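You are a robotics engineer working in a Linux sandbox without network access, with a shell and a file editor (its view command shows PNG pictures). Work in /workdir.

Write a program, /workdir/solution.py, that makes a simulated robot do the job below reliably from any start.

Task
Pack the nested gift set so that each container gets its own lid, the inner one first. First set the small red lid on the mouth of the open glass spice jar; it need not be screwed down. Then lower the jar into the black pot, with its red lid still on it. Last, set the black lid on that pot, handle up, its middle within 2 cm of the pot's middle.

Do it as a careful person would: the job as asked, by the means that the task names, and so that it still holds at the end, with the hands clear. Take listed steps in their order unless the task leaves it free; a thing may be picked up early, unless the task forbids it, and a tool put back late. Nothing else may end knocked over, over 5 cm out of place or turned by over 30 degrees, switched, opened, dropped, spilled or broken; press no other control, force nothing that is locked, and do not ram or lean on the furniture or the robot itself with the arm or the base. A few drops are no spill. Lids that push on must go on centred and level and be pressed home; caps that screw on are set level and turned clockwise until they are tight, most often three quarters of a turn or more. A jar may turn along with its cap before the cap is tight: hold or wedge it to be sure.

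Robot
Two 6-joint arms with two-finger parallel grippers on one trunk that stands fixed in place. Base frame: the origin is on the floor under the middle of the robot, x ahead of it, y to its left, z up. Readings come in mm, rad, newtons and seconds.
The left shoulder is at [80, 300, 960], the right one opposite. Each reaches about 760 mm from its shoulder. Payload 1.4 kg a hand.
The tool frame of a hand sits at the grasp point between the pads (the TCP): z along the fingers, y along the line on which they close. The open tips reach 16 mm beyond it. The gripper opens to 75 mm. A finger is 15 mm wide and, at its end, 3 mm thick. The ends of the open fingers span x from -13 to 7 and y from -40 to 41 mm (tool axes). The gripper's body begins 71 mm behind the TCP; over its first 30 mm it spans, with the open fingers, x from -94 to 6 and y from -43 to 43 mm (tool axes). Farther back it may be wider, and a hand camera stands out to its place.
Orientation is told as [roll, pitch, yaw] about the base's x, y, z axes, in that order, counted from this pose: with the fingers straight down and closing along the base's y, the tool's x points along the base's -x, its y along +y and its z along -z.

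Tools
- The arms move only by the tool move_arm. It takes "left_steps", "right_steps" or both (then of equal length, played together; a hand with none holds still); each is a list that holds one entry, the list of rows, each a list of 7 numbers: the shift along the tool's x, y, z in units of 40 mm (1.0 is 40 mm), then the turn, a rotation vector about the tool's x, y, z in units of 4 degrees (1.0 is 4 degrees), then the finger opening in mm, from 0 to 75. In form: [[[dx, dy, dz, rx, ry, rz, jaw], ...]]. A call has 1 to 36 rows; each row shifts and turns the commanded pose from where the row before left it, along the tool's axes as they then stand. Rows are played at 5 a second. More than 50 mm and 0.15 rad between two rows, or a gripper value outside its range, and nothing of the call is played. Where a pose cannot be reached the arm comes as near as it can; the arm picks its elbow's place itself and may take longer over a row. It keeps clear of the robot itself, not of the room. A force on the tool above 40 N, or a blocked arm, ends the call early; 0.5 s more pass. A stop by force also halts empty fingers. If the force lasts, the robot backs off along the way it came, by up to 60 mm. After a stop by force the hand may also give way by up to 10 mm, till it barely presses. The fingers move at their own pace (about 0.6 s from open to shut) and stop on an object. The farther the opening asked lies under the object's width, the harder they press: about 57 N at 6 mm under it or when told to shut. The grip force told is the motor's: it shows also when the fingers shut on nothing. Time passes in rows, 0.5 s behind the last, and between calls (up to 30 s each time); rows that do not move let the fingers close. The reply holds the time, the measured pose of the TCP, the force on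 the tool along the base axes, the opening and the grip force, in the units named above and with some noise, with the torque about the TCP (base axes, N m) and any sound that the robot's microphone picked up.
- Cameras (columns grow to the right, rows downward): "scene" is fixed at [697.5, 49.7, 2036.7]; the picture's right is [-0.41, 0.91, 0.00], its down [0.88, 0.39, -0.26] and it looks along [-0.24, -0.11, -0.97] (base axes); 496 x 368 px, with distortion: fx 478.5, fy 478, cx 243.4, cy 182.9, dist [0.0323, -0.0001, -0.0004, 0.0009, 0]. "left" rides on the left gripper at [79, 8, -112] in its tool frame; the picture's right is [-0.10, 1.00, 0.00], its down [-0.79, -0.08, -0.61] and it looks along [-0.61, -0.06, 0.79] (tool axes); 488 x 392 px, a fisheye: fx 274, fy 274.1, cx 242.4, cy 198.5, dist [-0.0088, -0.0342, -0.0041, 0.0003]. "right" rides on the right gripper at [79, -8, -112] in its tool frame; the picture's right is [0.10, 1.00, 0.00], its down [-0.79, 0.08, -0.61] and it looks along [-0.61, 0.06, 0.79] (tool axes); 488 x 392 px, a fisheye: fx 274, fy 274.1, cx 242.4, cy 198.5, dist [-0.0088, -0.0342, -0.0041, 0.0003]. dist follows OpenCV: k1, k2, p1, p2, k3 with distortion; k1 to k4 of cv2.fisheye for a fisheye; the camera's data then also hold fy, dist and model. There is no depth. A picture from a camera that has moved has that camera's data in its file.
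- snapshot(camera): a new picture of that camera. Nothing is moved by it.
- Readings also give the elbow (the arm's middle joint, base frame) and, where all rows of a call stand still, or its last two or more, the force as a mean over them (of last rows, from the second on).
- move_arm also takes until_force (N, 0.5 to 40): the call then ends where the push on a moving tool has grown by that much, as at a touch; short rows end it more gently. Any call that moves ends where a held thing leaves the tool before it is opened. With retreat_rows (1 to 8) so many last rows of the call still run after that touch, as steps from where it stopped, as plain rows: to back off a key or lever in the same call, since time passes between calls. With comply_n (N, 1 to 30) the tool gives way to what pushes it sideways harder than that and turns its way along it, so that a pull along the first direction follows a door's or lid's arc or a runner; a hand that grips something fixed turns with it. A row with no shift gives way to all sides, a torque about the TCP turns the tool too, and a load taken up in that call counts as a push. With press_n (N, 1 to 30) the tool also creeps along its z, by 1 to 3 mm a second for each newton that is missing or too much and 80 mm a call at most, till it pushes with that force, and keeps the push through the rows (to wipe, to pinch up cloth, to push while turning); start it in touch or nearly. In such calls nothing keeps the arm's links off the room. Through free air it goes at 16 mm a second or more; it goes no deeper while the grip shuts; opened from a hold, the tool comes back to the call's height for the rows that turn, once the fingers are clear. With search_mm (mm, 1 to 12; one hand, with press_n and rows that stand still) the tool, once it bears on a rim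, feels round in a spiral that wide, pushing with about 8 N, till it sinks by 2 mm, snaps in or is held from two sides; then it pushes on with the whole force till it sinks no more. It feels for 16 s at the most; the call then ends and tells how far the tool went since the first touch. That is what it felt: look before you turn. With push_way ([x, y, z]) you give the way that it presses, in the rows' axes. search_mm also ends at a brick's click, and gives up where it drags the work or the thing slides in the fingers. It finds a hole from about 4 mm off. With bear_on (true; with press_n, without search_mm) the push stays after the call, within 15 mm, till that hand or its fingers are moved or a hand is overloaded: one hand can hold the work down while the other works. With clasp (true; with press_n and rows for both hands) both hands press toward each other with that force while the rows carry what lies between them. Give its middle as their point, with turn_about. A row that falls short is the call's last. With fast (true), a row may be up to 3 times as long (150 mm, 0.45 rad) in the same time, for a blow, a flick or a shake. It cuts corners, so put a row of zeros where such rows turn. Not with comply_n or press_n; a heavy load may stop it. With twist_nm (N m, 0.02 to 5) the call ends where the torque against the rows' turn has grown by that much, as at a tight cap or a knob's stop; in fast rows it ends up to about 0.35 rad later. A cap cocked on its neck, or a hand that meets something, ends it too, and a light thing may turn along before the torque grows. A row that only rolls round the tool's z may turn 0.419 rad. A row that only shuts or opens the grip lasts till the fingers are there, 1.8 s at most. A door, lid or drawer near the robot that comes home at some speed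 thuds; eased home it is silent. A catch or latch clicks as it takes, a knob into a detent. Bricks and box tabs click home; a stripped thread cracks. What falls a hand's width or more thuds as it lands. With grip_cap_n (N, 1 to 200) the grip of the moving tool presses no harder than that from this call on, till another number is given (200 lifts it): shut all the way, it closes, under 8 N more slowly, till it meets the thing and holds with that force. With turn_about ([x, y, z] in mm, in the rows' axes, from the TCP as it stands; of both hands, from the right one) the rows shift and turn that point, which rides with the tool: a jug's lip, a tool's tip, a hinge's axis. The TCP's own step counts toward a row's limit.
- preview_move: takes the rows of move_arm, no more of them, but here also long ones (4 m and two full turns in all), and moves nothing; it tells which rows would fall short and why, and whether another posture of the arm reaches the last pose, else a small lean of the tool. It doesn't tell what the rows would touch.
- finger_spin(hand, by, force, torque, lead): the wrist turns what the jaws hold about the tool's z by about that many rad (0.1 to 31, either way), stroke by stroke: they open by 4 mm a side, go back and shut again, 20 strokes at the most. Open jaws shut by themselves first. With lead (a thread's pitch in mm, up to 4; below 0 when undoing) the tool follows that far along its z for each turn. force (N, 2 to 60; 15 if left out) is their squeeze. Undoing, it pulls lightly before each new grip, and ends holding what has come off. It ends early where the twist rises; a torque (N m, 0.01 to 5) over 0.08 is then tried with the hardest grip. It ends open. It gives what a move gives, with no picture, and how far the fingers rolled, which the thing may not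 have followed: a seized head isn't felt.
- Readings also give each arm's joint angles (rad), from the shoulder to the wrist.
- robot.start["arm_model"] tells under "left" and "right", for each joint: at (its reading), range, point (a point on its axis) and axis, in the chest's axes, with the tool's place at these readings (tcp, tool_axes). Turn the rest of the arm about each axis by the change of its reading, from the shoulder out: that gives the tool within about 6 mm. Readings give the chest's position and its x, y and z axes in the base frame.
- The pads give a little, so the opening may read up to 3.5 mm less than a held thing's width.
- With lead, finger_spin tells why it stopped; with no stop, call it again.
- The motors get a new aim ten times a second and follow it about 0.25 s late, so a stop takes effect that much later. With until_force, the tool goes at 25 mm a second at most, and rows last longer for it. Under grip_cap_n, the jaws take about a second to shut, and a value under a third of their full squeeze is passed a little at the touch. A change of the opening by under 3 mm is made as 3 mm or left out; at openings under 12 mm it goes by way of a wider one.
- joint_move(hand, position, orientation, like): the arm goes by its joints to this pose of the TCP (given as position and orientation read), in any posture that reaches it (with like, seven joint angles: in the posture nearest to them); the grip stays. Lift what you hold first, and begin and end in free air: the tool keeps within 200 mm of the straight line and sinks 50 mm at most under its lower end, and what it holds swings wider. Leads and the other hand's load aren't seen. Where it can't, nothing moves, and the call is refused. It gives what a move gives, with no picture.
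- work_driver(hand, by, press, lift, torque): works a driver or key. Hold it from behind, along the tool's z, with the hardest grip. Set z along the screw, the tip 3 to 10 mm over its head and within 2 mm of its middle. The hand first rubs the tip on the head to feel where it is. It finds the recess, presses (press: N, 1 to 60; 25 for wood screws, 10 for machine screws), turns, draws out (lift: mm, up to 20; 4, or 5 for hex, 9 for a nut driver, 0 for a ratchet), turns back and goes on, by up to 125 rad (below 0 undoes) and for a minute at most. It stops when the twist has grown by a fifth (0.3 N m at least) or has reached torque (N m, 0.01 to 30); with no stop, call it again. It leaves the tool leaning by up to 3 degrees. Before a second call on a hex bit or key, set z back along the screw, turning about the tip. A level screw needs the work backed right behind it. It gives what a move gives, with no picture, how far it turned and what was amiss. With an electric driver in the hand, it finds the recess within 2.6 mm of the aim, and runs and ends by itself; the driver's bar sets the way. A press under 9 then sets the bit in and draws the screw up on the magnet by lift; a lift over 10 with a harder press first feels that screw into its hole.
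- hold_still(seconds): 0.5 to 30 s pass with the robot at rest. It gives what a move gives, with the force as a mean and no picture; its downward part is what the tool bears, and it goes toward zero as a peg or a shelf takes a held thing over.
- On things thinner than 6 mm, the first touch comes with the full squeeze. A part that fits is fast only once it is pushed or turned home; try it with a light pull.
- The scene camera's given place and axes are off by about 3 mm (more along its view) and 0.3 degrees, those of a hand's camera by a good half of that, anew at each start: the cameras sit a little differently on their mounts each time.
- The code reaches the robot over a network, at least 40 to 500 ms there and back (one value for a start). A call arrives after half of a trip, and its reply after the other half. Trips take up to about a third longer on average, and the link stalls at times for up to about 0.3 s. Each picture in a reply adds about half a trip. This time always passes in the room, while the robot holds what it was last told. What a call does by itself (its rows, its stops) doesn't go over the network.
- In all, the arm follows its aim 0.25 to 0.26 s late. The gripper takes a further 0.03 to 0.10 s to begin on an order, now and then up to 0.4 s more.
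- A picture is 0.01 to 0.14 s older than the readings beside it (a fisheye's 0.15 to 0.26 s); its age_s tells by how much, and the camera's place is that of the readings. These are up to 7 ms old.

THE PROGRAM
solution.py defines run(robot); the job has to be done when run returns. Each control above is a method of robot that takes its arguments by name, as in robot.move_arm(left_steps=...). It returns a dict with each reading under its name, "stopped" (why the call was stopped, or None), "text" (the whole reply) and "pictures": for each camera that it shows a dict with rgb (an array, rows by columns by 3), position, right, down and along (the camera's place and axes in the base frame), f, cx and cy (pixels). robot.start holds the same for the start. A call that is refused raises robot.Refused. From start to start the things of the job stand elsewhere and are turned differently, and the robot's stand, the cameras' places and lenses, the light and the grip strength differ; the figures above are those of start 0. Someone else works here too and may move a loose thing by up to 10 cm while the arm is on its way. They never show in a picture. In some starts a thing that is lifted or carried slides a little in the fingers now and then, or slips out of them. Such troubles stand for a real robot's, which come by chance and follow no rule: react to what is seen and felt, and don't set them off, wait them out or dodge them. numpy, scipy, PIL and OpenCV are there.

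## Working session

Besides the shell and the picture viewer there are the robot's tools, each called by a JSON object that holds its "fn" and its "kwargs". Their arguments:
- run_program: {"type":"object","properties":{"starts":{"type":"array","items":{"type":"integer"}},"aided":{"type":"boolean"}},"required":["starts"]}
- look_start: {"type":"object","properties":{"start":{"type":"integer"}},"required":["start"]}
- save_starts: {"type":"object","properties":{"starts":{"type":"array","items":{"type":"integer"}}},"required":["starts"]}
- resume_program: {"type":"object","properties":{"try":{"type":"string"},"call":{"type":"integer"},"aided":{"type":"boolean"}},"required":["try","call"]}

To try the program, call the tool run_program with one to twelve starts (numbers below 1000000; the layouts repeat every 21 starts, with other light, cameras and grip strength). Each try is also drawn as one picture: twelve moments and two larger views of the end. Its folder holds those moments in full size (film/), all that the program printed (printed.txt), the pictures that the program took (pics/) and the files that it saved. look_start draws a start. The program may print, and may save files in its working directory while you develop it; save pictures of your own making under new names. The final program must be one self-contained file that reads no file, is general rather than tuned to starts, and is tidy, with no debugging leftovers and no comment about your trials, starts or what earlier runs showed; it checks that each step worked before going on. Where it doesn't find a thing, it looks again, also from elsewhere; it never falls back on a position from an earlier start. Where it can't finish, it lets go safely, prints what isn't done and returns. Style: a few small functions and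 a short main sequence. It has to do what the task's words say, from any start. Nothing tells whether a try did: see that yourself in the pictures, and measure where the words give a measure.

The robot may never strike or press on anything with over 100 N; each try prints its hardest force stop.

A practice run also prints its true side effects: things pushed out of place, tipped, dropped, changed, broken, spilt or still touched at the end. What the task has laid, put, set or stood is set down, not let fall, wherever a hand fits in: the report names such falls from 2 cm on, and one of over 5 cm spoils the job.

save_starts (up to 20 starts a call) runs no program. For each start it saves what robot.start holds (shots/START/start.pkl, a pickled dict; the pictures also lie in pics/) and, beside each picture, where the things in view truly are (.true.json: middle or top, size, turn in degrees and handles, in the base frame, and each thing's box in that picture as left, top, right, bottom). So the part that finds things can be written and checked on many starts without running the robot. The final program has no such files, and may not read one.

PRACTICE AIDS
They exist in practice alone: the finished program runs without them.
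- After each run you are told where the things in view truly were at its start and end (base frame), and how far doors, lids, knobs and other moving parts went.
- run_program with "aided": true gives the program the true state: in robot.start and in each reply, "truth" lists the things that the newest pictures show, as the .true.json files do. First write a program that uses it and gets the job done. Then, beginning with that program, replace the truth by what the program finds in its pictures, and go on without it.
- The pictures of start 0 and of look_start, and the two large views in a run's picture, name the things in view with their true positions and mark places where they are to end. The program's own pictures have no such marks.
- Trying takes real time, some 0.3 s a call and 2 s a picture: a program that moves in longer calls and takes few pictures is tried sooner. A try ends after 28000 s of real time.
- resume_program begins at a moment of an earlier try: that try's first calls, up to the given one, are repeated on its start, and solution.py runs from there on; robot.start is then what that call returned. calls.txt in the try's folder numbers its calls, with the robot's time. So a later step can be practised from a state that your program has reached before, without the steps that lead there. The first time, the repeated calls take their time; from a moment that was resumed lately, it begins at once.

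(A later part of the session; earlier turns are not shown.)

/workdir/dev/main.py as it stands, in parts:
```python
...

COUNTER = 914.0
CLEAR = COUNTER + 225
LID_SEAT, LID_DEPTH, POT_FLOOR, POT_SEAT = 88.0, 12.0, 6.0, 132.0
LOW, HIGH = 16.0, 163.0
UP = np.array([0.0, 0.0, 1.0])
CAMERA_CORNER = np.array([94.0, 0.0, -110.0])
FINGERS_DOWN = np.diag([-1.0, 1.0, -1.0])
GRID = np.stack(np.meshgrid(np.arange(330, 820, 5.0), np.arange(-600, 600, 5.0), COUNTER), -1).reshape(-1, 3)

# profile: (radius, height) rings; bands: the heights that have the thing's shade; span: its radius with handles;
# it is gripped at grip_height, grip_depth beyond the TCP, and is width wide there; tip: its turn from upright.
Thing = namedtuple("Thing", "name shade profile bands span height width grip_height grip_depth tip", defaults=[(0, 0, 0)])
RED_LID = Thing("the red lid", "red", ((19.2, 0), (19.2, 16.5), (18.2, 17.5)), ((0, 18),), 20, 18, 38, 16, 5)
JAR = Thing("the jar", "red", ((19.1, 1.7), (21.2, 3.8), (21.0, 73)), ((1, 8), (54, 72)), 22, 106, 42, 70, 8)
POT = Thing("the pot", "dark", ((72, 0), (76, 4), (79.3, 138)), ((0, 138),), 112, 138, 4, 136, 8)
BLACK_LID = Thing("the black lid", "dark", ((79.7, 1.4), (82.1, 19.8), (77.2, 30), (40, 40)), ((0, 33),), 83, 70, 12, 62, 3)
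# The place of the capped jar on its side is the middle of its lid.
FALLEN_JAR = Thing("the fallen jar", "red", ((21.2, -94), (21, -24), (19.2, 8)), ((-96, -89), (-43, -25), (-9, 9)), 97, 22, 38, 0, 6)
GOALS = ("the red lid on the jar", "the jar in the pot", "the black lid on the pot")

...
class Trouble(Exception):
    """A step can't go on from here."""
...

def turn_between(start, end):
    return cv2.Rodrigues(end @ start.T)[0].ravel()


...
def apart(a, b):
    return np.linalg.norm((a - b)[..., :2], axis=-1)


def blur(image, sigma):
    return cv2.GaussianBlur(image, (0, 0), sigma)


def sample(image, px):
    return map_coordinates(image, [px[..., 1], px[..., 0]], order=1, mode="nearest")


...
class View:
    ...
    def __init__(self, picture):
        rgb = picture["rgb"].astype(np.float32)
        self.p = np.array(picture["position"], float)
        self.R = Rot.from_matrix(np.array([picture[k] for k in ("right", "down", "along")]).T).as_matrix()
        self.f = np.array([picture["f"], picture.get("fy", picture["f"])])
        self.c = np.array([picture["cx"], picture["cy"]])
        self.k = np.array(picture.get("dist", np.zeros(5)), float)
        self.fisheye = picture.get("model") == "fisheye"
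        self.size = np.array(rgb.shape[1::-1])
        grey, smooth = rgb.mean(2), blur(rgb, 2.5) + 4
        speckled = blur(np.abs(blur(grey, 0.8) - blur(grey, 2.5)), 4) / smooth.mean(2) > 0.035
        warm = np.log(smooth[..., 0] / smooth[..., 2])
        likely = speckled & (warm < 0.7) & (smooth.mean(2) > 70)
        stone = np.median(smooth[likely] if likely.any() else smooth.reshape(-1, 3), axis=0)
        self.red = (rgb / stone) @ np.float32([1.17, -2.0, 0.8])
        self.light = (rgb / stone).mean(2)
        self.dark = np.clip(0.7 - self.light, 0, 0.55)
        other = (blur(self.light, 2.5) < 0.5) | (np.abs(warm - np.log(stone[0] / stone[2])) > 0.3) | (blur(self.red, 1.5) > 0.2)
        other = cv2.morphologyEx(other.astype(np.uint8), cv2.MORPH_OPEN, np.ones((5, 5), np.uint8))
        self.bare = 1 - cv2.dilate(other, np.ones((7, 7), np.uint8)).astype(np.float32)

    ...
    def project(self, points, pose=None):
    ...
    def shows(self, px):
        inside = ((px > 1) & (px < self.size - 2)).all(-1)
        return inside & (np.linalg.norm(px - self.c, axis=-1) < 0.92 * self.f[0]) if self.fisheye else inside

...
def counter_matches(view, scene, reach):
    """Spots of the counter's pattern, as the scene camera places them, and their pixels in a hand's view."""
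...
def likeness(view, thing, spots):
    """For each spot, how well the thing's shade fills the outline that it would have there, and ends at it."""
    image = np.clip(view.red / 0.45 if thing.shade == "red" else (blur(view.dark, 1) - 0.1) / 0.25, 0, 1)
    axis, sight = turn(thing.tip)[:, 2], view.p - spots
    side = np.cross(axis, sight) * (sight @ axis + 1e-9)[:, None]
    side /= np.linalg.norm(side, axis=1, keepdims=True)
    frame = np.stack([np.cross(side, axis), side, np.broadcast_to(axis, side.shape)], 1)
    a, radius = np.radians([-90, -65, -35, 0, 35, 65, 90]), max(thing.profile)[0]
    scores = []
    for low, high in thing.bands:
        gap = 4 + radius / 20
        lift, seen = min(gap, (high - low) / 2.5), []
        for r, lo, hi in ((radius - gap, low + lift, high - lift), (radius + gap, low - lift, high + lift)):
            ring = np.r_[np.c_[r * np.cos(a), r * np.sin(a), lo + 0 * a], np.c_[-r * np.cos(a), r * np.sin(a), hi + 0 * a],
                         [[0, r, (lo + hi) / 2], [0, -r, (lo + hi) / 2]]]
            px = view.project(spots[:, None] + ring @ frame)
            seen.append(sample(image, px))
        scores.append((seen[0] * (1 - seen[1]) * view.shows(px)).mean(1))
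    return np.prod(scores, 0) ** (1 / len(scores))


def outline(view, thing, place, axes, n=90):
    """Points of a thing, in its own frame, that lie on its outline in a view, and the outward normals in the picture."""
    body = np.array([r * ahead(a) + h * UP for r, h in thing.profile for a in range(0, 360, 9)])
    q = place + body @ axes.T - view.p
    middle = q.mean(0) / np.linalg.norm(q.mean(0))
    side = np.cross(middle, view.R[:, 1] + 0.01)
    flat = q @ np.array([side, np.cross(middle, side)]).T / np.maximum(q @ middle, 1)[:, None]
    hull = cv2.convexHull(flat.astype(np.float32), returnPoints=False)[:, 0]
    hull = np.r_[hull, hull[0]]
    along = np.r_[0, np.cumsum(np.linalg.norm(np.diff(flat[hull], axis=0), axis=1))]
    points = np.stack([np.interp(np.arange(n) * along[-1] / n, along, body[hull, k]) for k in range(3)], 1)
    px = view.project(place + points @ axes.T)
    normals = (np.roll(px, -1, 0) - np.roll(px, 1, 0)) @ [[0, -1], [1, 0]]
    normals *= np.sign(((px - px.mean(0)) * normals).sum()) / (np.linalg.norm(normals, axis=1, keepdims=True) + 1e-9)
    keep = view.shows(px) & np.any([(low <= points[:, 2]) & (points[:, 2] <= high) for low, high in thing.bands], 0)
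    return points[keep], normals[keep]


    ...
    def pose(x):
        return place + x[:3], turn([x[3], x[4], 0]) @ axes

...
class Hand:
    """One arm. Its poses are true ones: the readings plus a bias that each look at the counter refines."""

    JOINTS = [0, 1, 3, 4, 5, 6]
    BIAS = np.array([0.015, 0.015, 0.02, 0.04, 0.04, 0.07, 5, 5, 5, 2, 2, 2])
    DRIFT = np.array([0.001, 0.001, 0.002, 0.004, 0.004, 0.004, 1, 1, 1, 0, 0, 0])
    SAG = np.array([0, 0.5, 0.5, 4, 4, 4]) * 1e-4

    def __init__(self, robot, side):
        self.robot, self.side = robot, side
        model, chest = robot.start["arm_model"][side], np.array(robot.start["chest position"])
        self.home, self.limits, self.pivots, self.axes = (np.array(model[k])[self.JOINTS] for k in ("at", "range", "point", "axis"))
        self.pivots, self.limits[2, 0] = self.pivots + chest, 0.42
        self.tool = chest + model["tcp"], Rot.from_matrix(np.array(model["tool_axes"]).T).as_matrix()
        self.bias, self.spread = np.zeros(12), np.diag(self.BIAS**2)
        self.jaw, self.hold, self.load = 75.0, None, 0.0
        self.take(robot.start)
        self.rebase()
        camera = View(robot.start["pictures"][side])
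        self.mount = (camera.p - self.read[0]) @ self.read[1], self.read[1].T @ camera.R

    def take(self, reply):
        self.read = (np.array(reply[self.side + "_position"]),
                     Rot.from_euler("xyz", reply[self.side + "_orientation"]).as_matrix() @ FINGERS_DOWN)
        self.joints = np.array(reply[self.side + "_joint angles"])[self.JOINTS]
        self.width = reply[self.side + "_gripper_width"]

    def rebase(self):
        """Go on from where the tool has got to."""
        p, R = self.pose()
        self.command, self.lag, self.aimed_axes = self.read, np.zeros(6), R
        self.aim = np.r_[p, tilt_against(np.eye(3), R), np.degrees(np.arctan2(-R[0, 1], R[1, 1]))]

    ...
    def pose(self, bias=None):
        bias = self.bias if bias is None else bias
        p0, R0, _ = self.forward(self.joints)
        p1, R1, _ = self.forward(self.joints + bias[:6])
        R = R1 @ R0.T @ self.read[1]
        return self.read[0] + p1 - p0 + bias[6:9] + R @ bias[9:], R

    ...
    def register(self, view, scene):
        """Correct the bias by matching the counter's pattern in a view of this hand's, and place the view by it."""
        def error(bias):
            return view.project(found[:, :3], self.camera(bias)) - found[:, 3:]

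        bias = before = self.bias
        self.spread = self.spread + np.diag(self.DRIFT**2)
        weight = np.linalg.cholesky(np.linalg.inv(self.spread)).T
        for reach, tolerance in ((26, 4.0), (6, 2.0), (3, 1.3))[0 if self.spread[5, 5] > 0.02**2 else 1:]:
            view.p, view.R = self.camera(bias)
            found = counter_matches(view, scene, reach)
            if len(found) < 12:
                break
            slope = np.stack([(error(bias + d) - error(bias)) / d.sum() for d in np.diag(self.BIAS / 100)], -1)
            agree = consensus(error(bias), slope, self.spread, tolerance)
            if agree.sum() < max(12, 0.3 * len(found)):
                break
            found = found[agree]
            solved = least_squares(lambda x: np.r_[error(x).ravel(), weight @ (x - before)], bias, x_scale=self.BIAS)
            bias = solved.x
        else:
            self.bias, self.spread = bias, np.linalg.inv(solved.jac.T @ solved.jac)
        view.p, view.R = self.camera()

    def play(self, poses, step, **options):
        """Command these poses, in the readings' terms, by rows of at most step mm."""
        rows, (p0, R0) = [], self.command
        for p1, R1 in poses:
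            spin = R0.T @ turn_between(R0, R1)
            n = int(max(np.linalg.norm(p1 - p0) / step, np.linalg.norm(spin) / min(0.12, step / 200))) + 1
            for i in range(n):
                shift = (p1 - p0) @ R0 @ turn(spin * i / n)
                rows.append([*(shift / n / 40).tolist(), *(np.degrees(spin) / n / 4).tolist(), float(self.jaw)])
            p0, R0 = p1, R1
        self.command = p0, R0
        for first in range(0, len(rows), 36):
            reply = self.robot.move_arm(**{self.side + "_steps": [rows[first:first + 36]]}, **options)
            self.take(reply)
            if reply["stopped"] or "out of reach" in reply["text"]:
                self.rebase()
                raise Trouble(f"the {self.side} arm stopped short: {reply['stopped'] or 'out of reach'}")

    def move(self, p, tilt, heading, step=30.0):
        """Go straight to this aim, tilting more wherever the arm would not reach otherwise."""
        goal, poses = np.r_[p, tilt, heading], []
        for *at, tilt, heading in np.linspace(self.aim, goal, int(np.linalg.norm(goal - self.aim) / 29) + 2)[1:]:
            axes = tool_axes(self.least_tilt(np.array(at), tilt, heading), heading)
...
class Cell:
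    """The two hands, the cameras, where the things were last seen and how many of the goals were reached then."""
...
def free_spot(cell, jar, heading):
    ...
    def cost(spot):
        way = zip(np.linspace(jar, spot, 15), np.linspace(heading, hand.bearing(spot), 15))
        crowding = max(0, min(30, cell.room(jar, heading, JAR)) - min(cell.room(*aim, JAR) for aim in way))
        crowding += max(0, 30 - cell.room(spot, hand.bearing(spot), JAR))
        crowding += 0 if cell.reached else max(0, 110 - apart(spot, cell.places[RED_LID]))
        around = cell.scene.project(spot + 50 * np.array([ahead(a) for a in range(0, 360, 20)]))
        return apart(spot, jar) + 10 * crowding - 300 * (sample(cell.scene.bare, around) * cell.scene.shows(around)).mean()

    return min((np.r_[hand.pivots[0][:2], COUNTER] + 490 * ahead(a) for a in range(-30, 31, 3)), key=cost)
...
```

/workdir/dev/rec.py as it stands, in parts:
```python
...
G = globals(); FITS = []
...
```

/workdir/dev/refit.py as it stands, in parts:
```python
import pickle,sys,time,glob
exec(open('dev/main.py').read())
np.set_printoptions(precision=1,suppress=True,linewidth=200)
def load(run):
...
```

```bash
cd /workdir; python - <<'E'
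s=open('dev/main.py').read()
def rep(a,b):
    global s
    assert s.count(a)==1,(a,s.count(a))
    s=s.replace(a,b)
rep('''COUNTER = 914.0
CLEAR = COUNTER + 225
LID_SEAT, LID_DEPTH, POT_FLOOR, POT_SEAT = 88.0, 12.0, 6.0, 132.0
LOW, HIGH = 16.0, 163.0
UP = np.array([0.0, 0.0, 1.0])
CAMERA_CORNER = np.array([94.0, 0.0, -110.0])
FINGERS_DOWN = np.diag([-1.0, 1.0, -1.0])
''','''COUNTER = 914.0
CLEAR = COUNTER + 225                           # an empty hand travels at this height
LOW, HIGH = 16.0, 163.0                         # a thing is carried this high: just off the counter, or over the pot
LID_SEAT, LID_DEPTH = 88.0, 12.0                # the red lid's height on the jar, and how far it sinks over the neck
POT_FLOOR, POT_SEAT = 6.0, 132.0                # the jar's height in the pot, and the black lid's on it
UP = np.array([0.0, 0.0, 1.0])
CAMERA_CORNER = np.array([94.0, 0.0, -110.0])   # in the tool's frame
FINGERS_DOWN = np.diag([-1.0, 1.0, -1.0])
''')
rep('''Thing = namedtuple("Thing", "name shade profile bands span height width grip_height grip_depth tip", defaults=[(0, 0, 0)])
''','''Thing = namedtuple("Thing", "name shade profile bands span height width grip_height grip_depth tip",
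                   defaults=[(0, 0, 0)])
''')
rep('''((79.7, 1.4), (82.1, 19.8), (77.2, 30), (40, 40)), ((0, 33),), 83, 70, 12, 62, 3)''','''((79.7, 1.4), (82.1, 19.8), (77.2, 30), (40, 40)), ((0, 33),),
                  83, 70, 12, 62, 3)''')
rep('''((-96, -89), (-43, -25), (-9, 9)), 97, 22, 38, 0, 6)''','''((-96, -89), (-43, -25), (-9, 9)),
                   97, 22, 38, 0, 6)''')
rep('''        other = (blur(self.light, 2.5) < 0.5) | (np.abs(warm - np.log(stone[0] / stone[2])) > 0.3) | (blur(self.red, 1.5) > 0.2)
''','''        tinted = (np.abs(warm - np.log(stone[0] / stone[2])) > 0.3) | (blur(self.red, 1.5) > 0.2)
        other = tinted | (blur(self.light, 2.5) < 0.5)
''')
rep('''            ring = np.r_[np.c_[r * np.cos(a), r * np.sin(a), lo + 0 * a], np.c_[-r * np.cos(a), r * np.sin(a), hi + 0 * a],
                         [[0, r, (lo + hi) / 2], [0, -r, (lo + hi) / 2]]]
''','''            ring = np.r_[np.c_[r * np.cos(a), r * np.sin(a), lo + 0 * a],
                         np.c_[-r * np.cos(a), r * np.sin(a), hi + 0 * a],
                         [[0, r, (lo + hi) / 2], [0, -r, (lo + hi) / 2]]]
''')
rep('''"""Points of a thing, in its own frame, that lie on its outline in a view, and the outward normals in the picture."""''',
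    '''"""Points of a thing, in its own frame, that lie on its outline in a view, and the outline's normals there."""''')
rep('''        self.home, self.limits, self.pivots, self.axes = (np.array(model[k])[self.JOINTS] for k in ("at", "range", "point", "axis"))
        self.pivots, self.limits[2, 0] = self.pivots + chest, 0.42
''','''        self.home, self.limits, self.axes = (np.array(model[key])[self.JOINTS] for key in ("at", "range", "axis"))
        self.pivots = chest + np.array(model["point"])[self.JOINTS]
        self.limits[2, 0] = 0.42  # the elbow stays bent
''')
rep('''        return apart(spot, jar) + 10 * crowding - 300 * (sample(cell.scene.bare, around) * cell.scene.shows(around)).mean()
''','''        bare = (sample(cell.scene.bare, around) * cell.scene.shows(around)).mean()
        return apart(spot, jar) + 10 * crowding - 300 * bare
''')
rep('''    """One arm. Its poses are true ones: the readings plus a bias that each look at the counter refines."""
''','''    """One arm. Its poses are true ones: the readings plus a bias that each look at the counter refines.

    The bias is six joint offsets, a shift of the base and a shift of the tool. BIAS is how unsure it is at first,
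    DRIFT how much it may change between looks, and SAG how far the joints give under the black lid."""
''')
rep('''            reply = self.robot.move_arm(**{self.side + "_steps": [rows[first:first + 36]]}, **options)
            self.take(reply)
            if reply["stopped"] or "out of reach" in reply["text"]:
                self.rebase()
                raise Trouble(f"the {self.side} arm stopped short: {reply['stopped'] or 'out of reach'}")
''','''            try:
                reply = self.robot.move_arm(**{self.side + "_steps": [rows[first:first + 36]]}, **options)
                self.take(reply)
                stop = reply["stopped"] or ("out of reach" if "out of reach" in reply["text"] else None)
            except self.robot.Refused as refusal:
                stop = str(refusal)
            if stop:
                self.rebase()
                raise Trouble(f"the {self.side} arm stopped short ({stop})")
''')
open('dev/main.py','w').write(s)
E
awk 'length>120{print FILENAME":"NR": "length": "$0}' dev/main.py; python -c "
import ast;ast.parse(open('/workdir/dev/main.py').read())"; cp dev/main.py solution.py; cp dev/main.py dev/main_v6.py; wc solution.py; python - <<'E'
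import pickle,sys
sys.path.insert(0,'/workdir')
import solution as S, numpy as np
class R: 
    start=pickle.load(open('/workdir/shots/5/start.pkl','rb'))
c=S.Cell(R()); print(c.right.pose()[0], c.right.limits, c.right.pivots.dtype)
E
```

```text
  836  5394 41547 solution.py
[ 306.8 -302.5  884.5] [[-2.58309  3.01942]
 [-1.53589  2.05949]
 [ 0.42     3.05433]
 [-1.53589  1.53589]
 [ 0.03491  3.10669]
 [-2.05949  2.05949]] float64
```

{"fn": "run_program", "kwargs": {"starts": [200,201,202,203,204,205,206,207,208,209,210,211]}}

```text
start 200: the program ran to its end; ended at 414 s after 391 calls; force stops 0; side effects: none; picture: runs/033_start200/film.png
truly, at the start (base frame, mm): lid middle [560.0, -320.0, 923.0], turned -90.0 degrees; paprika jar middle [692.0, -388.0, 964.0], turned -105.0 degrees; black pot middle [472.0, -41.0, 983.0], turned 98.0 degrees; black pot lid middle [690.0, 274.0, 949.0], turned -66.0 degrees
truly, at the end (base frame, mm): black pot middle [472.0, -41.0, 983.0], turned 98.0 degrees; black pot lid middle [470.0, -40.0, 1081.0], turned -40.0 degrees

start 201: the program ran to its end; ended at 422 s after 443 calls; force stops 0; side effects: none; picture: runs/033_start201/film.png
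truly, at the start (base frame, mm): lid middle [560.0, -270.0, 923.0], turned -90.0 degrees; paprika jar middle [667.0, -164.0, 964.0], turned 34.0 degrees; black pot middle [473.0, -84.0, 983.0], turned -69.0 degrees; black pot lid middle [645.0, 254.0, 949.0], turned 67.0 degrees
truly, at the end (base frame, mm): black pot middle [473.0, -84.0, 983.0], turned -69.0 degrees; black pot lid middle [474.0, -85.0, 1084.0], turned -43.0 degrees
Trouble: the left arm stopped short (stopped in row 21 (left hand): the held thing left the tool; the commanded pose is now the measured one).

start 202: the program ran to its end; ended at 392 s after 361 calls; force stops 0; side effects: none; picture: runs/033_start202/film.png
truly, at the start (base frame, mm): lid middle [510.0, -270.0, 923.0], turned -90.0 degrees; paprika jar middle [693.0, -126.0, 964.0], turned -176.0 degrees; black pot middle [448.0, -115.0, 983.0], turned -64.0 degrees; black pot lid middle [507.0, 226.0, 949.0], turned 161.0 degrees
truly, at the end (base frame, mm): black pot middle [448.0, -115.0, 983.0], turned -64.0 degrees; black pot lid middle [444.0, -116.0, 1085.0], turned 133.0 degrees

start 203: the program ran to its end; ended at 403 s after 395 calls; force stops 0; side effects: none; picture: runs/033_start203/film.png
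truly, at the start (base frame, mm): lid middle [560.0, -270.0, 923.0], turned -90.0 degrees; paprika jar middle [737.0, -302.0, 964.0], turned -53.0 degrees; black pot middle [515.0, -59.0, 983.0], turned 99.0 degrees; black pot lid middle [652.0, 264.0, 949.0], turned 131.0 degrees
truly, at the end (base frame, mm): black pot middle [515.0, -59.0, 983.0], turned 99.0 degrees; black pot lid middle [515.0, -61.0, 1084.0], turned 142.0 degrees

start 204: the program ran to its end; ended at 482 s after 436 calls; force stops 0; side effects: none; picture: runs/033_start204/film.png
truly, at the start (base frame, mm): lid middle [510.0, -270.0, 923.0], turned -90.0 degrees; paprika jar middle [679.0, -112.0, 964.0], turned 159.0 degrees; black pot middle [448.0, -10.0, 983.0], turned 34.0 degrees; black pot lid middle [460.0, 324.0, 949.0], turned -142.0 degrees
truly, at the end (base frame, mm): black pot middle [448.0, -10.0, 983.0], turned 34.0 degrees; black pot lid middle [448.0, -11.0, 1081.0], turned 142.0 degrees
Trouble: the right arm stopped short (stopped in row 9 (right hand): the held thing left the tool; the commanded pose is now the measured one).
Trouble: the black lid isn't where it was.

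start 205: the program ran to its end; ended at 346 s after 375 calls; force stops 0; side effects: none; picture: runs/033_start205/film.png
truly, at the start (base frame, mm): lid middle [510.0, -170.0, 923.0], turned -90.0 degrees; paprika jar middle [620.0, -166.0, 964.0], turned -161.0 degrees; black pot middle [453.0, -1.0, 983.0], turned 1.0 degrees; black pot lid middle [528.0, 359.0, 949.0], turned 38.0 degrees
truly, at the end (base frame, mm): black pot middle [453.0, -1.0, 983.0], turned 1.0 degrees; black pot lid middle [454.0, -3.0, 1084.0], turned -37.0 degrees

start 206: the program ran to its end; ended at 756 s after 662 calls; force stops 0; side effects: none; picture: runs/033_start206/film.png
truly, at the start (base frame, mm): lid middle [510.0, -170.0, 923.0], turned -90.0 degrees; paprika jar middle [625.0, -234.0, 964.0], turned 125.0 degrees; black pot middle [548.0, 20.0, 983.0], turned 124.0 degrees; black pot lid middle [485.0, 299.0, 949.0], turned -69.0 degrees
truly, at the end (base frame, mm): black pot middle [548.0, 20.0, 983.0], turned 124.0 degrees; black pot lid middle [547.0, 16.0, 1085.0], turned -30.0 degrees
Trouble: the jar isn't where it was.
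Trouble: the jar isn't where it was.
Trouble: the jar isn't where it was.
Trouble: the jar isn't where it was.
Trouble: the jar isn't where it was.
Trouble: the jar isn't where it was.
Trouble: the jar isn't where it was.
Trouble: the black lid isn't where it was.
Trouble: the left arm stopped short (stopped in row 4 (left hand): the held thing left the tool; the commanded pose is now the measured one).

start 207: the program ran to its end; ended at 422 s after 420 calls; force stops 0; side effects: none; picture: runs/033_start207/film.png
truly, at the start (base frame, mm): lid middle [560.0, -320.0, 923.0], turned -90.0 degrees; paprika jar middle [608.0, -211.0, 964.0], turned 138.0 degrees; black pot middle [485.0, -11.0, 983.0], turned 95.0 degrees; black pot lid middle [558.0, 309.0, 949.0], turned -158.0 degrees
truly, at the end (base frame, mm): black pot middle [486.0, -11.0, 983.0], turned 95.0 degrees; black pot lid middle [486.0, -15.0, 1085.0], turned 144.0 degrees

start 208: the program ran to its end; ended at 499 s after 453 calls; force stops 0; side effects: none; picture: runs/033_start208/film.png
truly, at the start (base frame, mm): lid middle [510.0, -270.0, 923.0], turned -90.0 degrees; paprika jar middle [565.0, -339.0, 964.0], turned -118.0 degrees; black pot middle [616.0, 33.0, 983.0], turned 172.0 degrees; black pot lid middle [539.0, 325.0, 949.0], turned -19.0 degrees
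truly, at the end (base frame, mm): black pot middle [590.0, 16.0, 983.0], turned 170.0 degrees; black pot lid middle [589.0, 15.0, 1084.0], turned -27.0 degrees

start 209: the program ran to its end; ended at 470 s after 497 calls; force stops 0; side effects: none; picture: runs/033_start209/film.png
truly, at the start (base frame, mm): lid middle [560.0, -220.0, 923.0], turned -90.0 degrees; paprika jar middle [698.0, -144.0, 964.0], turned 128.0 degrees; black pot middle [469.0, -3.0, 983.0], turned 143.0 degrees; black pot lid middle [530.0, 395.0, 949.0], turned -106.0 degrees
truly, at the end (base frame, mm): black pot middle [469.0, -3.0, 983.0], turned 143.0 degrees; black pot lid middle [468.0, -5.0, 1084.0], turned 144.0 degrees
Trouble: the fingers don't get round the jar.
Trouble: the fingers don't get round the jar.

start 210: the program ran to its end; ended at 450 s after 460 calls; force stops 0; side effects: none; picture: runs/033_start210/film.png
truly, at the start (base frame, mm): lid middle [510.0, -270.0, 923.0], turned -90.0 degrees; paprika jar middle [660.0, -295.0, 964.0], turned 3.0 degrees; black pot middle [596.0, 0.0, 983.0], turned 175.0 degrees; black pot lid middle [570.0, 275.0, 949.0], turned -20.0 degrees
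truly, at the end (base frame, mm): black pot middle [572.0, -11.0, 983.0], turned -177.0 degrees; black pot lid middle [570.0, -11.0, 1081.0], turned -31.0 degrees
Trouble: the right arm stopped short (stopped in row 6 (right hand): the held thing left the tool; the commanded pose is now the measured one).

start 211: the program ran to its end; ended at 523 s after 407 calls; force stops 0; side effects: none; picture: runs/033_start211/film.png
truly, at the start (base frame, mm): lid middle [510.0, -270.0, 923.0], turned -90.0 degrees; paprika jar middle [635.0, -165.0, 964.0], turned -174.0 degrees; black pot middle [433.0, -41.0, 983.0], turned -6.0 degrees; black pot lid middle [560.0, 241.0, 949.0], turned -39.0 degrees
truly, at the end (base frame, mm): black pot middle [433.0, -41.0, 983.0], turned -6.0 degrees; black pot lid middle [432.0, -43.0, 1085.0], turned -42.0 degrees
Trouble: the black lid isn't where it was.
```

View /workdir/runs/033_start206/film.png

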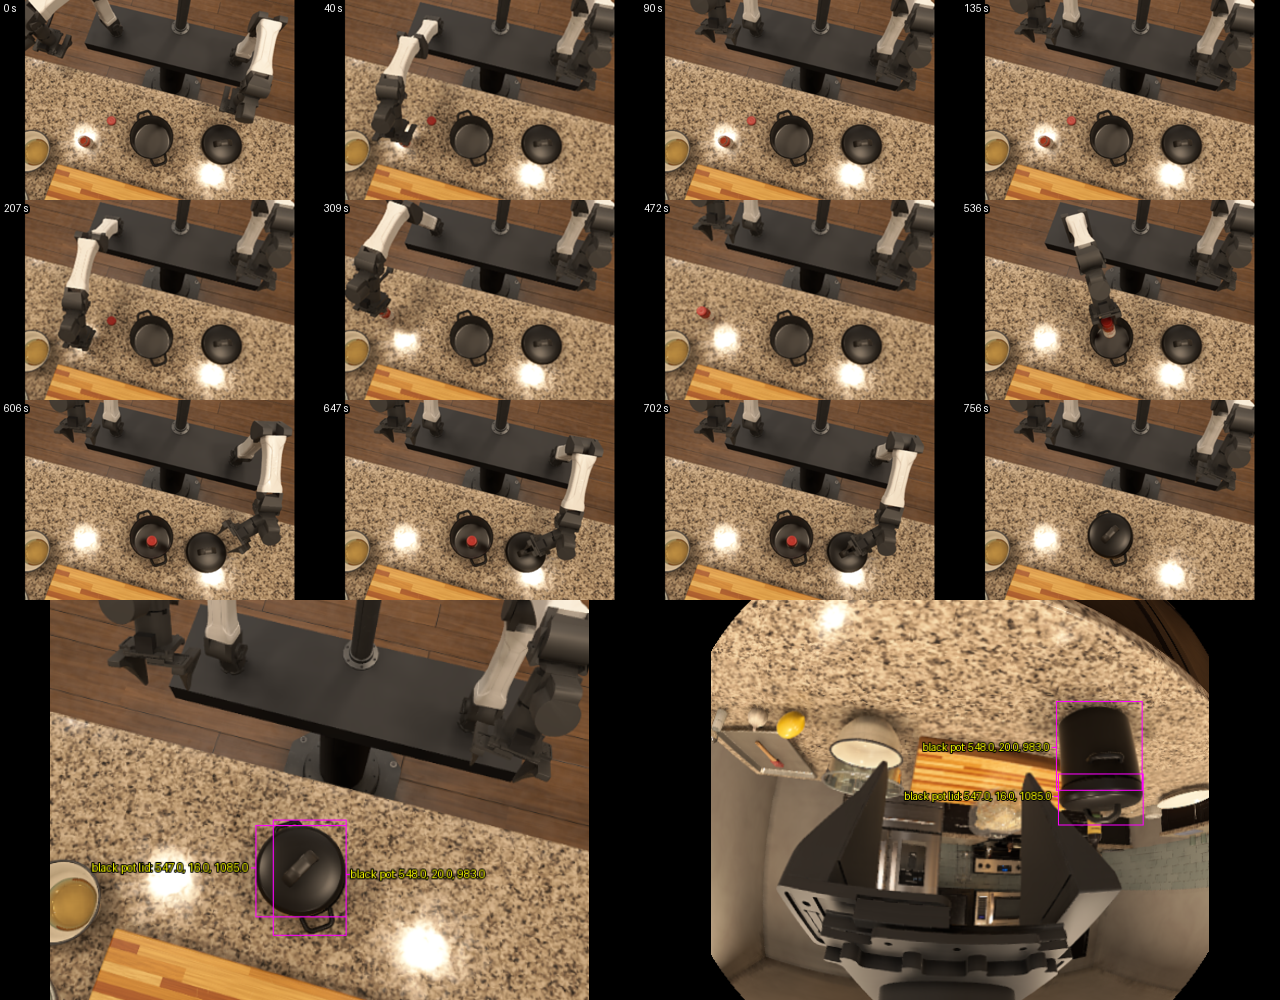

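```bash
cd /workdir; ls runs/033_start206/pics | grep png | tr '\n' ' '; cat dev/main.py dev/rec.py > solution.py
```

```text
000_left.png 000_right.png 000_scene.png 008_scene.png 009_left.png 010_right.png 015_right.png 019_right.png 024_scene.png 025_left.png 026_right.png 031_right.png 035_right.png 040_scene.png 041_left.png 042_right.png 047_right.png 053_right.png 058_scene.png 059_left.png 060_right.png 065_right.png 072_right.png 077_scene.png 078_left.png 079_right.png 084_right.png 091_right.png 096_scene.png 097_left.png 098_right.png 103_right.png 111_right.png 116_scene.png 117_left.png 118_right.png 123_right.png 129_right.png 134_scene.png 135_left.png 136_right.png 140_right.png 147_right.png 187_right.png 193_right.png 226_scene.png 227_left.png 228_right.png 232_right.png 236_right.png 255_right.png 258_right.png 265_right.png 277_right.png 304_right.png 329_right.png 353_right.png 377_right.png 402_right.png 426_right.png 454_scene.png 455_left.png 456_right.png 460_right.png 464_right.png 496_right.png 500_right.png 507_scene.png 508_left.png 509_right.png 560_scene.png 561_left.png 562_right.png 566_scene.png 567_left.png 568_right.png 573_scene.png 574_left.png 575_right.png 579_scene.png 580_left.png 581_right.png 585_scene.png 586_left.png 587_right.png 591_scene.png 592_left.png 593_right.png 613_scene.png 614_left.png 615_right.png 621_scene.png 622_left.png 623_right.png 631_scene.png 632_left.png 633_right.png 637_scene.png 638_left.png 639_right.png 643_scene.png 644_left.png 645_right.png 664_scene.png 665_left.png 666_right.png 670_scene.png 671_left.png 672_right.png 677_scene.png 678_left.png 679_right.png 704_scene.png 705_left.png 706_right.png 
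```

```bash
cd /workdir; python - <<'E'
from PIL import Image
ims=[Image.open(f'runs/033_start206/pics/{n}_right.png') for n in ('015','019','053','147')]
w,h=ims[0].size
o=Image.new('RGB',(2*w,2*h))
for i,m in enumerate(ims): o.paste(m,(i%2*w,i//2*h))
o.save('/tmp/a.png')
E
```

```text
(no output)
```

View /tmp/a.png

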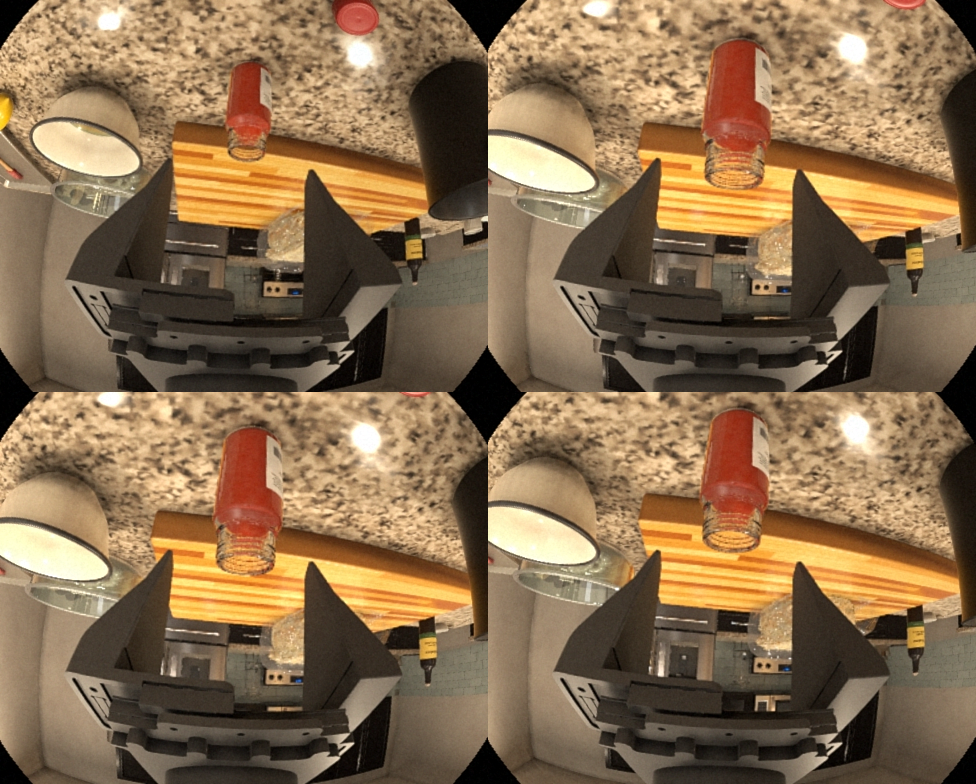

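{"fn": "run_program", "kwargs": {"starts": [206,209], "aided": true}}

```text
start 206: the program ran to its end; ended at 295 s after 218 calls; force stops 0; side effects: none; picture: runs/034_start206/film.png
truly, at the start (base frame, mm): lid middle [510.0, -170.0, 923.0], turned -90.0 degrees; paprika jar middle [625.0, -234.0, 964.0], turned 125.0 degrees; black pot middle [548.0, 20.0, 983.0], turned 124.0 degrees; black pot lid middle [485.0, 299.0, 949.0], turned -69.0 degrees
truly, at the end (base frame, mm): lid middle [510.0, -170.0, 923.0], turned -90.0 degrees; paprika jar middle [625.0, -234.0, 964.0], turned 125.0 degrees; black pot middle [548.0, 20.0, 983.0], turned 124.0 degrees; black pot lid middle [485.0, 299.0, 949.0], turned -69.0 degrees
Trouble: the jar isn't where it was.
Trouble: the jar isn't where it was.
Trouble: the jar isn't where it was.
Trouble: the jar isn't where it was.
Trouble: the jar isn't where it was.
Trouble: the jar isn't where it was.
Trouble: the jar isn't where it was.
Trouble: the jar isn't where it was.
Trouble: the jar isn't where it was.
Trouble: the jar isn't where it was.
Trouble: the jar isn't where it was.
Trouble: the jar isn't where it was.
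Trouble: the jar isn't where it was.
Trouble: the jar isn't where it was.
Not done: the red lid on the jar, the jar in the pot, the black lid on the pot

start 209: the program ran to its end; ended at 382 s after 397 calls; force stops 0; side effects: none; picture: runs/034_start209/film.png
truly, at the start (base frame, mm): lid middle [560.0, -220.0, 923.0], turned -90.0 degrees; paprika jar middle [698.0, -144.0, 964.0], turned 128.0 degrees; black pot middle [469.0, -3.0, 983.0], turned 143.0 degrees; black pot lid middle [530.0, 395.0, 949.0], turned -106.0 degrees
truly, at the end (base frame, mm): black pot middle [468.0, -3.0, 983.0], turned 143.0 degrees; black pot lid middle [467.0, -4.0, 1081.0], turned 143.0 degrees
Trouble: the black lid isn't where it was.
```

```bash
cd /workdir; cut -c1-190 runs/034_start206/notes.txt | sed -n 1,48p | grep -v "find\|fit the pot\|fit the red\|look left"; grep "fit the jar 1" runs/034_start206/notes.txt | sed -E 's/.*moved/moved/; s/lean [^q]*//' | cut -c1-70 | tail -22; cat dev/refit.py
```

```text
[6] == next_step
[9]   look right  [  8.8   7.6 -17.1] [ 0.9  6.6 -2.1]
[9]   fit the jar 2 [ 634.8 -233.6  914. ] moved [-0.2  1.4  0. ] lean [-0. -0.] q 0.89 | err [9.8 0.4 0. ] tilt 0
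[9] == fetch_jar
[9]   aim the jar [38.9  6.6] bearing 6.57 (35,) 125.00
[13]   look right  [ 5.1 -5.5 11.3] [ 0.  -0.5 -0. ]
[13]   fit the jar 1 [ 635.5 -233.9  914. ] moved [ 0.8 -0.3 -0. ] lean [ 0. -0.] q 0.86 | err [10.5  0.1  0. ] tilt 0
[15]   settle right [ 630.6 -234.4 1048.3] [38.9  6.6] miss [-1.  -0.9 -0.1] [ 0.  -0.4  0.1] tilt 39.67 lag [0. 0. 0. 0. 0. 0.] 
[16]   look right MISS [0. 0. 0.] [0. 0. 0.]
[16]   fit the jar 1 [ 635.5 -233.9  914. ] moved [0. 0. 0.] lean [0. 0.] q 0.00 | err [10.5  0.1  0. ] tilt 0
[16] TROUBLE the jar isn't where it was
[19] == next_step
[22]   look right  [-1.7  1.4 -3.4] [0.1 0.7 0.2]
[22]   fit the jar 2 [ 634.4 -233.2  914. ] moved [-0.6  1.8  0. ] lean [-0. -0.] q 0.89 | err [9.4 0.8 0. ] tilt 0
[22] == fetch_jar
[22]   aim the jar [35.9  6.6] bearing 6.61 (35,) 125.00
[26]   look right  [ 3.4 -0.4  3.7] [ 0.1 -0.6 -0.1]
[26]   fit the jar 1 [ 635.6 -233.8  914. ] moved [ 1.2 -0.6 -0. ] lean [ 0. -0.] q 0.89 | err [10.6  0.2  0. ] tilt 0
[28]   settle right [ 630.9 -234.4 1048.5] [35.9  6.6] miss [-1.7 -1.6  0.9] [ 0.1  0.2 -0.1] tilt 39.24 lag [0. 0. 0. 0. 0. 0.] 
[29]   look right MISS [0. 0. 0.] [0. 0. 0.]
[29]   fit the jar 1 [ 652.4 -231.5  914.1] moved [16.9  2.3  0. ] lean [-0.  0.] q 0.74 | err [27.4  2.5  0.1] tilt 0
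[29] TROUBLE the jar isn't where it was
[32] == next_step
[35]   look right  [-2.3  0.7 -2. ] [0.  0.6 0. ]
[35]   fit the jar 2 [ 635.1 -233.9  914. ] moved [0.1 1.1 0. ] lean [-0. -0.] q 0.83 | err [10.1  0.1  0. ] tilt 0
[35] == fetch_jar
[35]   aim the jar [35.4  6.5] bearing 6.54 (35,) 125.00
[39]   look right  [ 4.6 -0.8  7. ] [ 0.2 -1.2 -0.1]
[39]   fit the jar 1 [ 635.6 -234.1  914. ] moved [ 0.5 -0.1 -0. ] lean [ 0. -0.] q 0.86 | err [10.6 -0.1  0. ] tilt 0
[42]   settle right [ 631.  -234.6 1048.6] [35.4  6.5] miss [1.9 0.1 1.9] [ 0.1 -0.4  0.1] tilt 38.84 lag [ 0.6  5.4 -1.2 -4.7  1.   0.6] 
moved [ 1.2 -0.4 -0. ] q 0.89 | err [10.9  0.2  0. ] tilt 0
moved [0. 0. 0.] q 0.00 | err [10.9  0.2  0. ] tilt 0
moved [ 1.2 -0.8 -0. ] q 0.86 | err [10.8 -0.2  0. ] tilt 0
moved [0. 0. 0.] q 0.00 | err [10.8 -0.2  0. ] tilt 0
moved [ 1.  -0.5 -0. ] q 0.86 | err [10.6  0.1  0. ] tilt 0
moved [0. 0. 0.] q 0.00 | err [10.6  0.1  0. ] tilt 0
moved [ 1.8 -1.2 -0. ] q 0.86 | err [10.9 -0.2  0. ] tilt 0
moved [0. 0. 0.] q 0.00 | err [10.9 -0.2  0. ] tilt 0
moved [ 0.7 -0.7 -0. ] q 0.89 | err [10.6 -0.1  0. ] tilt 0
moved [0. 0. 0.] q 0.00 | err [10.6 -0.1  0. ] tilt 0
moved [ 1.  -0.7 -0. ] q 0.83 | err [10.5 -0.2  0. ] tilt 0
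moved [0. 0. 0.] q 0.00 | err [10.5 -0.2  0. ] tilt 0
moved [ 0.4 -0.  -0. ] q 0.83 | err [10.6 -0.2  0. ] tilt 0
moved [0. 0. 0.] q 0.00 | err [10.6 -0.1  0. ] tilt 0
moved [ 1.2 -0.8 -0. ] q 0.86 | err [10.7 -0.1  0. ] tilt 0
moved [0. 0. 0.] q 0.00 | err [10.7 -0.1  0. ] tilt 0
moved [ 1.1 -0.6 -0. ] q 0.86 | err [10.7 -0.1  0. ] tilt 0
moved [0. 0. 0.] q 0.00 | err [10.7 -0.1  0. ] tilt 0
moved [ 0.9 -0.5 -0. ] q 0.89 | err [10.6 -0.2  0. ] tilt 0
moved [0. 0. 0.] q 0.00 | err [10.6 -0.1  0. ] tilt 0
moved [ 1.2 -0.8 -0. ] q 0.89 | err [10.8 -0.3  0. ] tilt 0
moved [0. 0. 0.] q 0.00 | err [10.8 -0.2  0. ] tilt 0
import pickle,sys,time,glob
exec(open('dev/main.py').read())
np.set_printoptions(precision=1,suppress=True,linewidth=200)
def load(run):
    L,F=pickle.load(open(f'runs/{run}/log.pkl','rb')); cache={}; out=[]
    snaps=[i for i,(t,r) in enumerate(L) if t=='snap']
    for call,name,vs,place,axes,k,r,T in F:
        views=[]
        for c,p,R in vs:
            best=None
            for i in [i for i in snaps if c-2<=i<=c]:
                pic=list(L[i][1]['pictures'].values())[0]; d=np.linalg.norm(np.array(pic['position'])-p)
                if best is None or d<=best[0]: best=d,i,pic
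            _,i,pic=best
            if i not in cache: cache[i]=View(pic); cache[i].rgb=pic['rgb']
            v=cache[i]; v.p,v.R=p,R; views.append(v)
        t=None if T is None else np.array(T['centre'])
        out.append(dict(call=call,name=name,views=views,place=place,axes=axes,k=k,r=r,T=T,t=t))
    return out
def overlay(v,thing,place,axes,w=90):
    im=cv2.resize((255*(v.rgb[...,::-1]/255)**.75).astype(np.uint8),None,fx=3,fy=3,interpolation=cv2.INTER_CUBIC)
    pts,n,e,g=edges(v,thing,place,axes,2.5); px=v.project(place+pts@axes.T)
    for p,q,ok in zip(px,e,g):
        cv2.circle(im,tuple(np.round((p+.5)*48-8).astype(int)),16,(0,255,0),-1,shift=4)
        if ok: cv2.circle(im,tuple(np.round((q+.5)*48-8).astype(int)),16,(255,255,0),-1,shift=4)
    c=((px.min(0)+px.max(0))/2*3).astype(int); im=cv2.copyMakeBorder(im,3*w,3*w,3*w,3*w,0); im=im[c[1]:c[1]+6*w,c[0]:c[0]+6*w]
    return np.ascontiguousarray(im[::-1,::-1] if v.fisheye else im)
```

```bash
cd /workdir; cat > dev/t14.py <<'E'
exec(open('dev/refit.py').read())
L,_=pickle.load(open('runs/034_start206/log.pkl','rb'))
F=load('034_start206')
scene=[f for f in F if f['name']=='the pot'][0]['views'][0]
ims=[]
for f in [f for f in F if f['name']=='the jar'][:3]:
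    v=f['views'][-1]
    im=v.rgb[...,::-1].copy()
    pts,n=outline(v,JAR,f['place'],np.eye(3)); 
    for p in v.project(f['place']+pts): cv2.circle(im,tuple(p.round().astype(int)),1,(0,255,0),-1)
    for reach,col in ((26,(0,0,255)),(6,(255,0,0))):
        m=counter_matches(v,scene,reach); print(f['call'],reach,len(m))
        for r in m: cv2.line(im,tuple(v.project(r[:3]).round().astype(int)),tuple(r[3:].round().astype(int)),col,2)
    ims.append(im)
s=np.zeros_like(ims[0]); s[:368,:488]=(scene.rgb[...,::-1]*(0.4+0.6*scene.bare[...,None]))[:368,:488]
cv2.imwrite('/tmp/a.png',np.vstack([np.hstack(ims[:2]),np.hstack([ims[2],s])]))
E
python dev/t14.py; for r in runs/032_* runs/022_* runs/034*; do echo -n "$(basename $r):$(grep -c 'right MISS' $r/notes.txt)/$(grep -c 'left MISS' $r/notes.txt) "; done
```

```text
9 26 141
9 6 140
13 26 79
13 6 79
16 26 85
16 6 1
032_start127:0/0 032_start128:1/2 032_start130:0/0 032_start133:0/1 032_start135:0/3 032_start139:0/1 032_start142:0/0 032_start144:0/0 032_start145:1/2 032_start146:0/0 032_start147:1/3 032_start75:0/1 022_start108:0/0 022_start110:0/1 022_start111:1/4 022_start115:2/4 022_start116:0/4 022_start117:0/1 022_start119:1/2 022_start120:0/0 022_start122:1/1 022_start125:0/0 022_start126:1/4 022_start75:0/1 034_start206:14/0 034_start209:0/1 
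```

View /tmp/a.png

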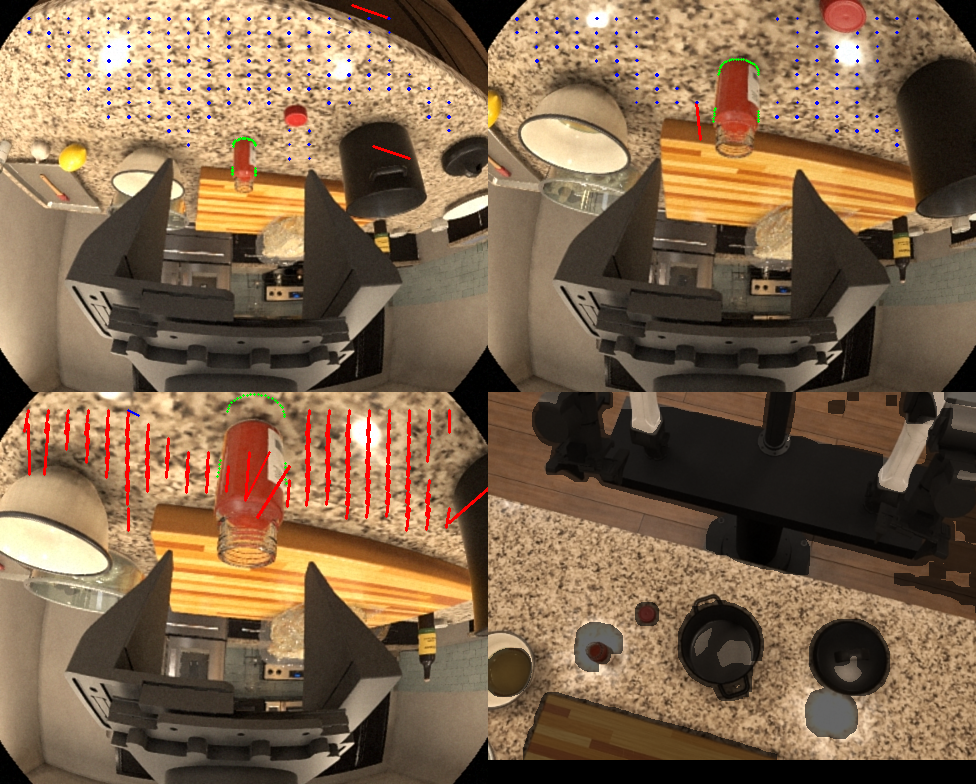

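```bash
cd /workdir; cat > dev/t15.py <<'E'
import pickle,sys,time
src=open('dev/main.py').read()
A={};B={}
exec(src,A)
exec(src.replace("[0 if self.spread[5, 5] > 0.02**2 else 1:]",""),B)
import numpy as np
np.set_printoptions(precision=1,suppress=True,linewidth=200)
def replay(G,L):
    class R: start=L[0][1]
    hands={s:G['Hand'](R,s) for s in('left','right')}; scene=G['View'](R.start['pictures']['scene']); out={}
    for i,(tag,r) in enumerate(L):
        if tag=='move_arm':
            for s,h in hands.items():
                if i==1 or True:
                    h.take(r)
        if tag=='snap':
            (n,p),=r['pictures'].items()
            v=G['View'](p)
            if n=='scene':
                if all(abs(r[s+'_position'][0]-300)<25 for s in hands): nxt=v
                else: nxt=None
                continue
            h=hands[n]; b=h.bias; p0=h.pose(); h.register(v,scene)
            out[i]=(n,h.bias is b,h.pose(),h.pose()[0]-p0[0],np.degrees(G['turn_between'](p0[1],h.pose()[1])),h.joints,p.get('age_s'))
            if n=='right' and L[i-2][0]=='snap' and nxt is not None: scene=nxt
    return out
for run in sys.argv[1:]:
    L,_=pickle.load(open(f'runs/{run}/log.pkl','rb'))
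    if run.endswith('206'): L=L[:45]
    t=time.process_time(); a=replay(A,L); t1=time.process_time(); b=replay(B,L); t2=time.process_time()
    print(run,len(a),'miss',sum(x[1] for x in a.values()),sum(x[1] for x in b.values()),'cpu',round(t1-t,1),round(t2-t1,1),'max step',max(np.linalg.norm(x[3]) for x in list(b.values())[2:]).round(1))
    for i in a:
        d=b[i][2][0]-a[i][2][0]
        if np.linalg.norm(d)>1 or a[i][1]!=b[i][1] or run.endswith('206') and a[i][0]=='right': print('  ',i,a[i][0],a[i][1],b[i][1],'diff',d,'step',b[i][3],b[i][4],np.round(b[i][5]*100),b[i][6])
E
OMP_NUM_THREADS=1 python dev/t15.py 034_start206 032_start128 032_start135 032_start145 032_start147 022_start111 022_start115 022_start116 022_start126
```

```text
Traceback (most recent call last):
  File "/workdir/dev/t15.py", line 30, in <module>
    t=time.process_time(); a=replay(A,L); t1=time.process_time(); b=replay(B,L); t2=time.process_time()
                             ~~~~~~^^^^^
  File "/workdir/dev/t15.py", line 20, in replay
    if all(abs(r[s+'_position'][0]-300)<25 for s in hands): nxt=v
       ~~~^^^^^^^^^^^^^^^^^^^^^^^^^^^^^^^^^^^^^^^^^^^^^^^^
  File "/workdir/dev/t15.py", line 20, in <genexpr>
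    if all(abs(r[s+'_position'][0]-300)<25 for s in hands): nxt=v
               ~^^^^^^^^^^^^^^^
KeyError: 'left_position'
```

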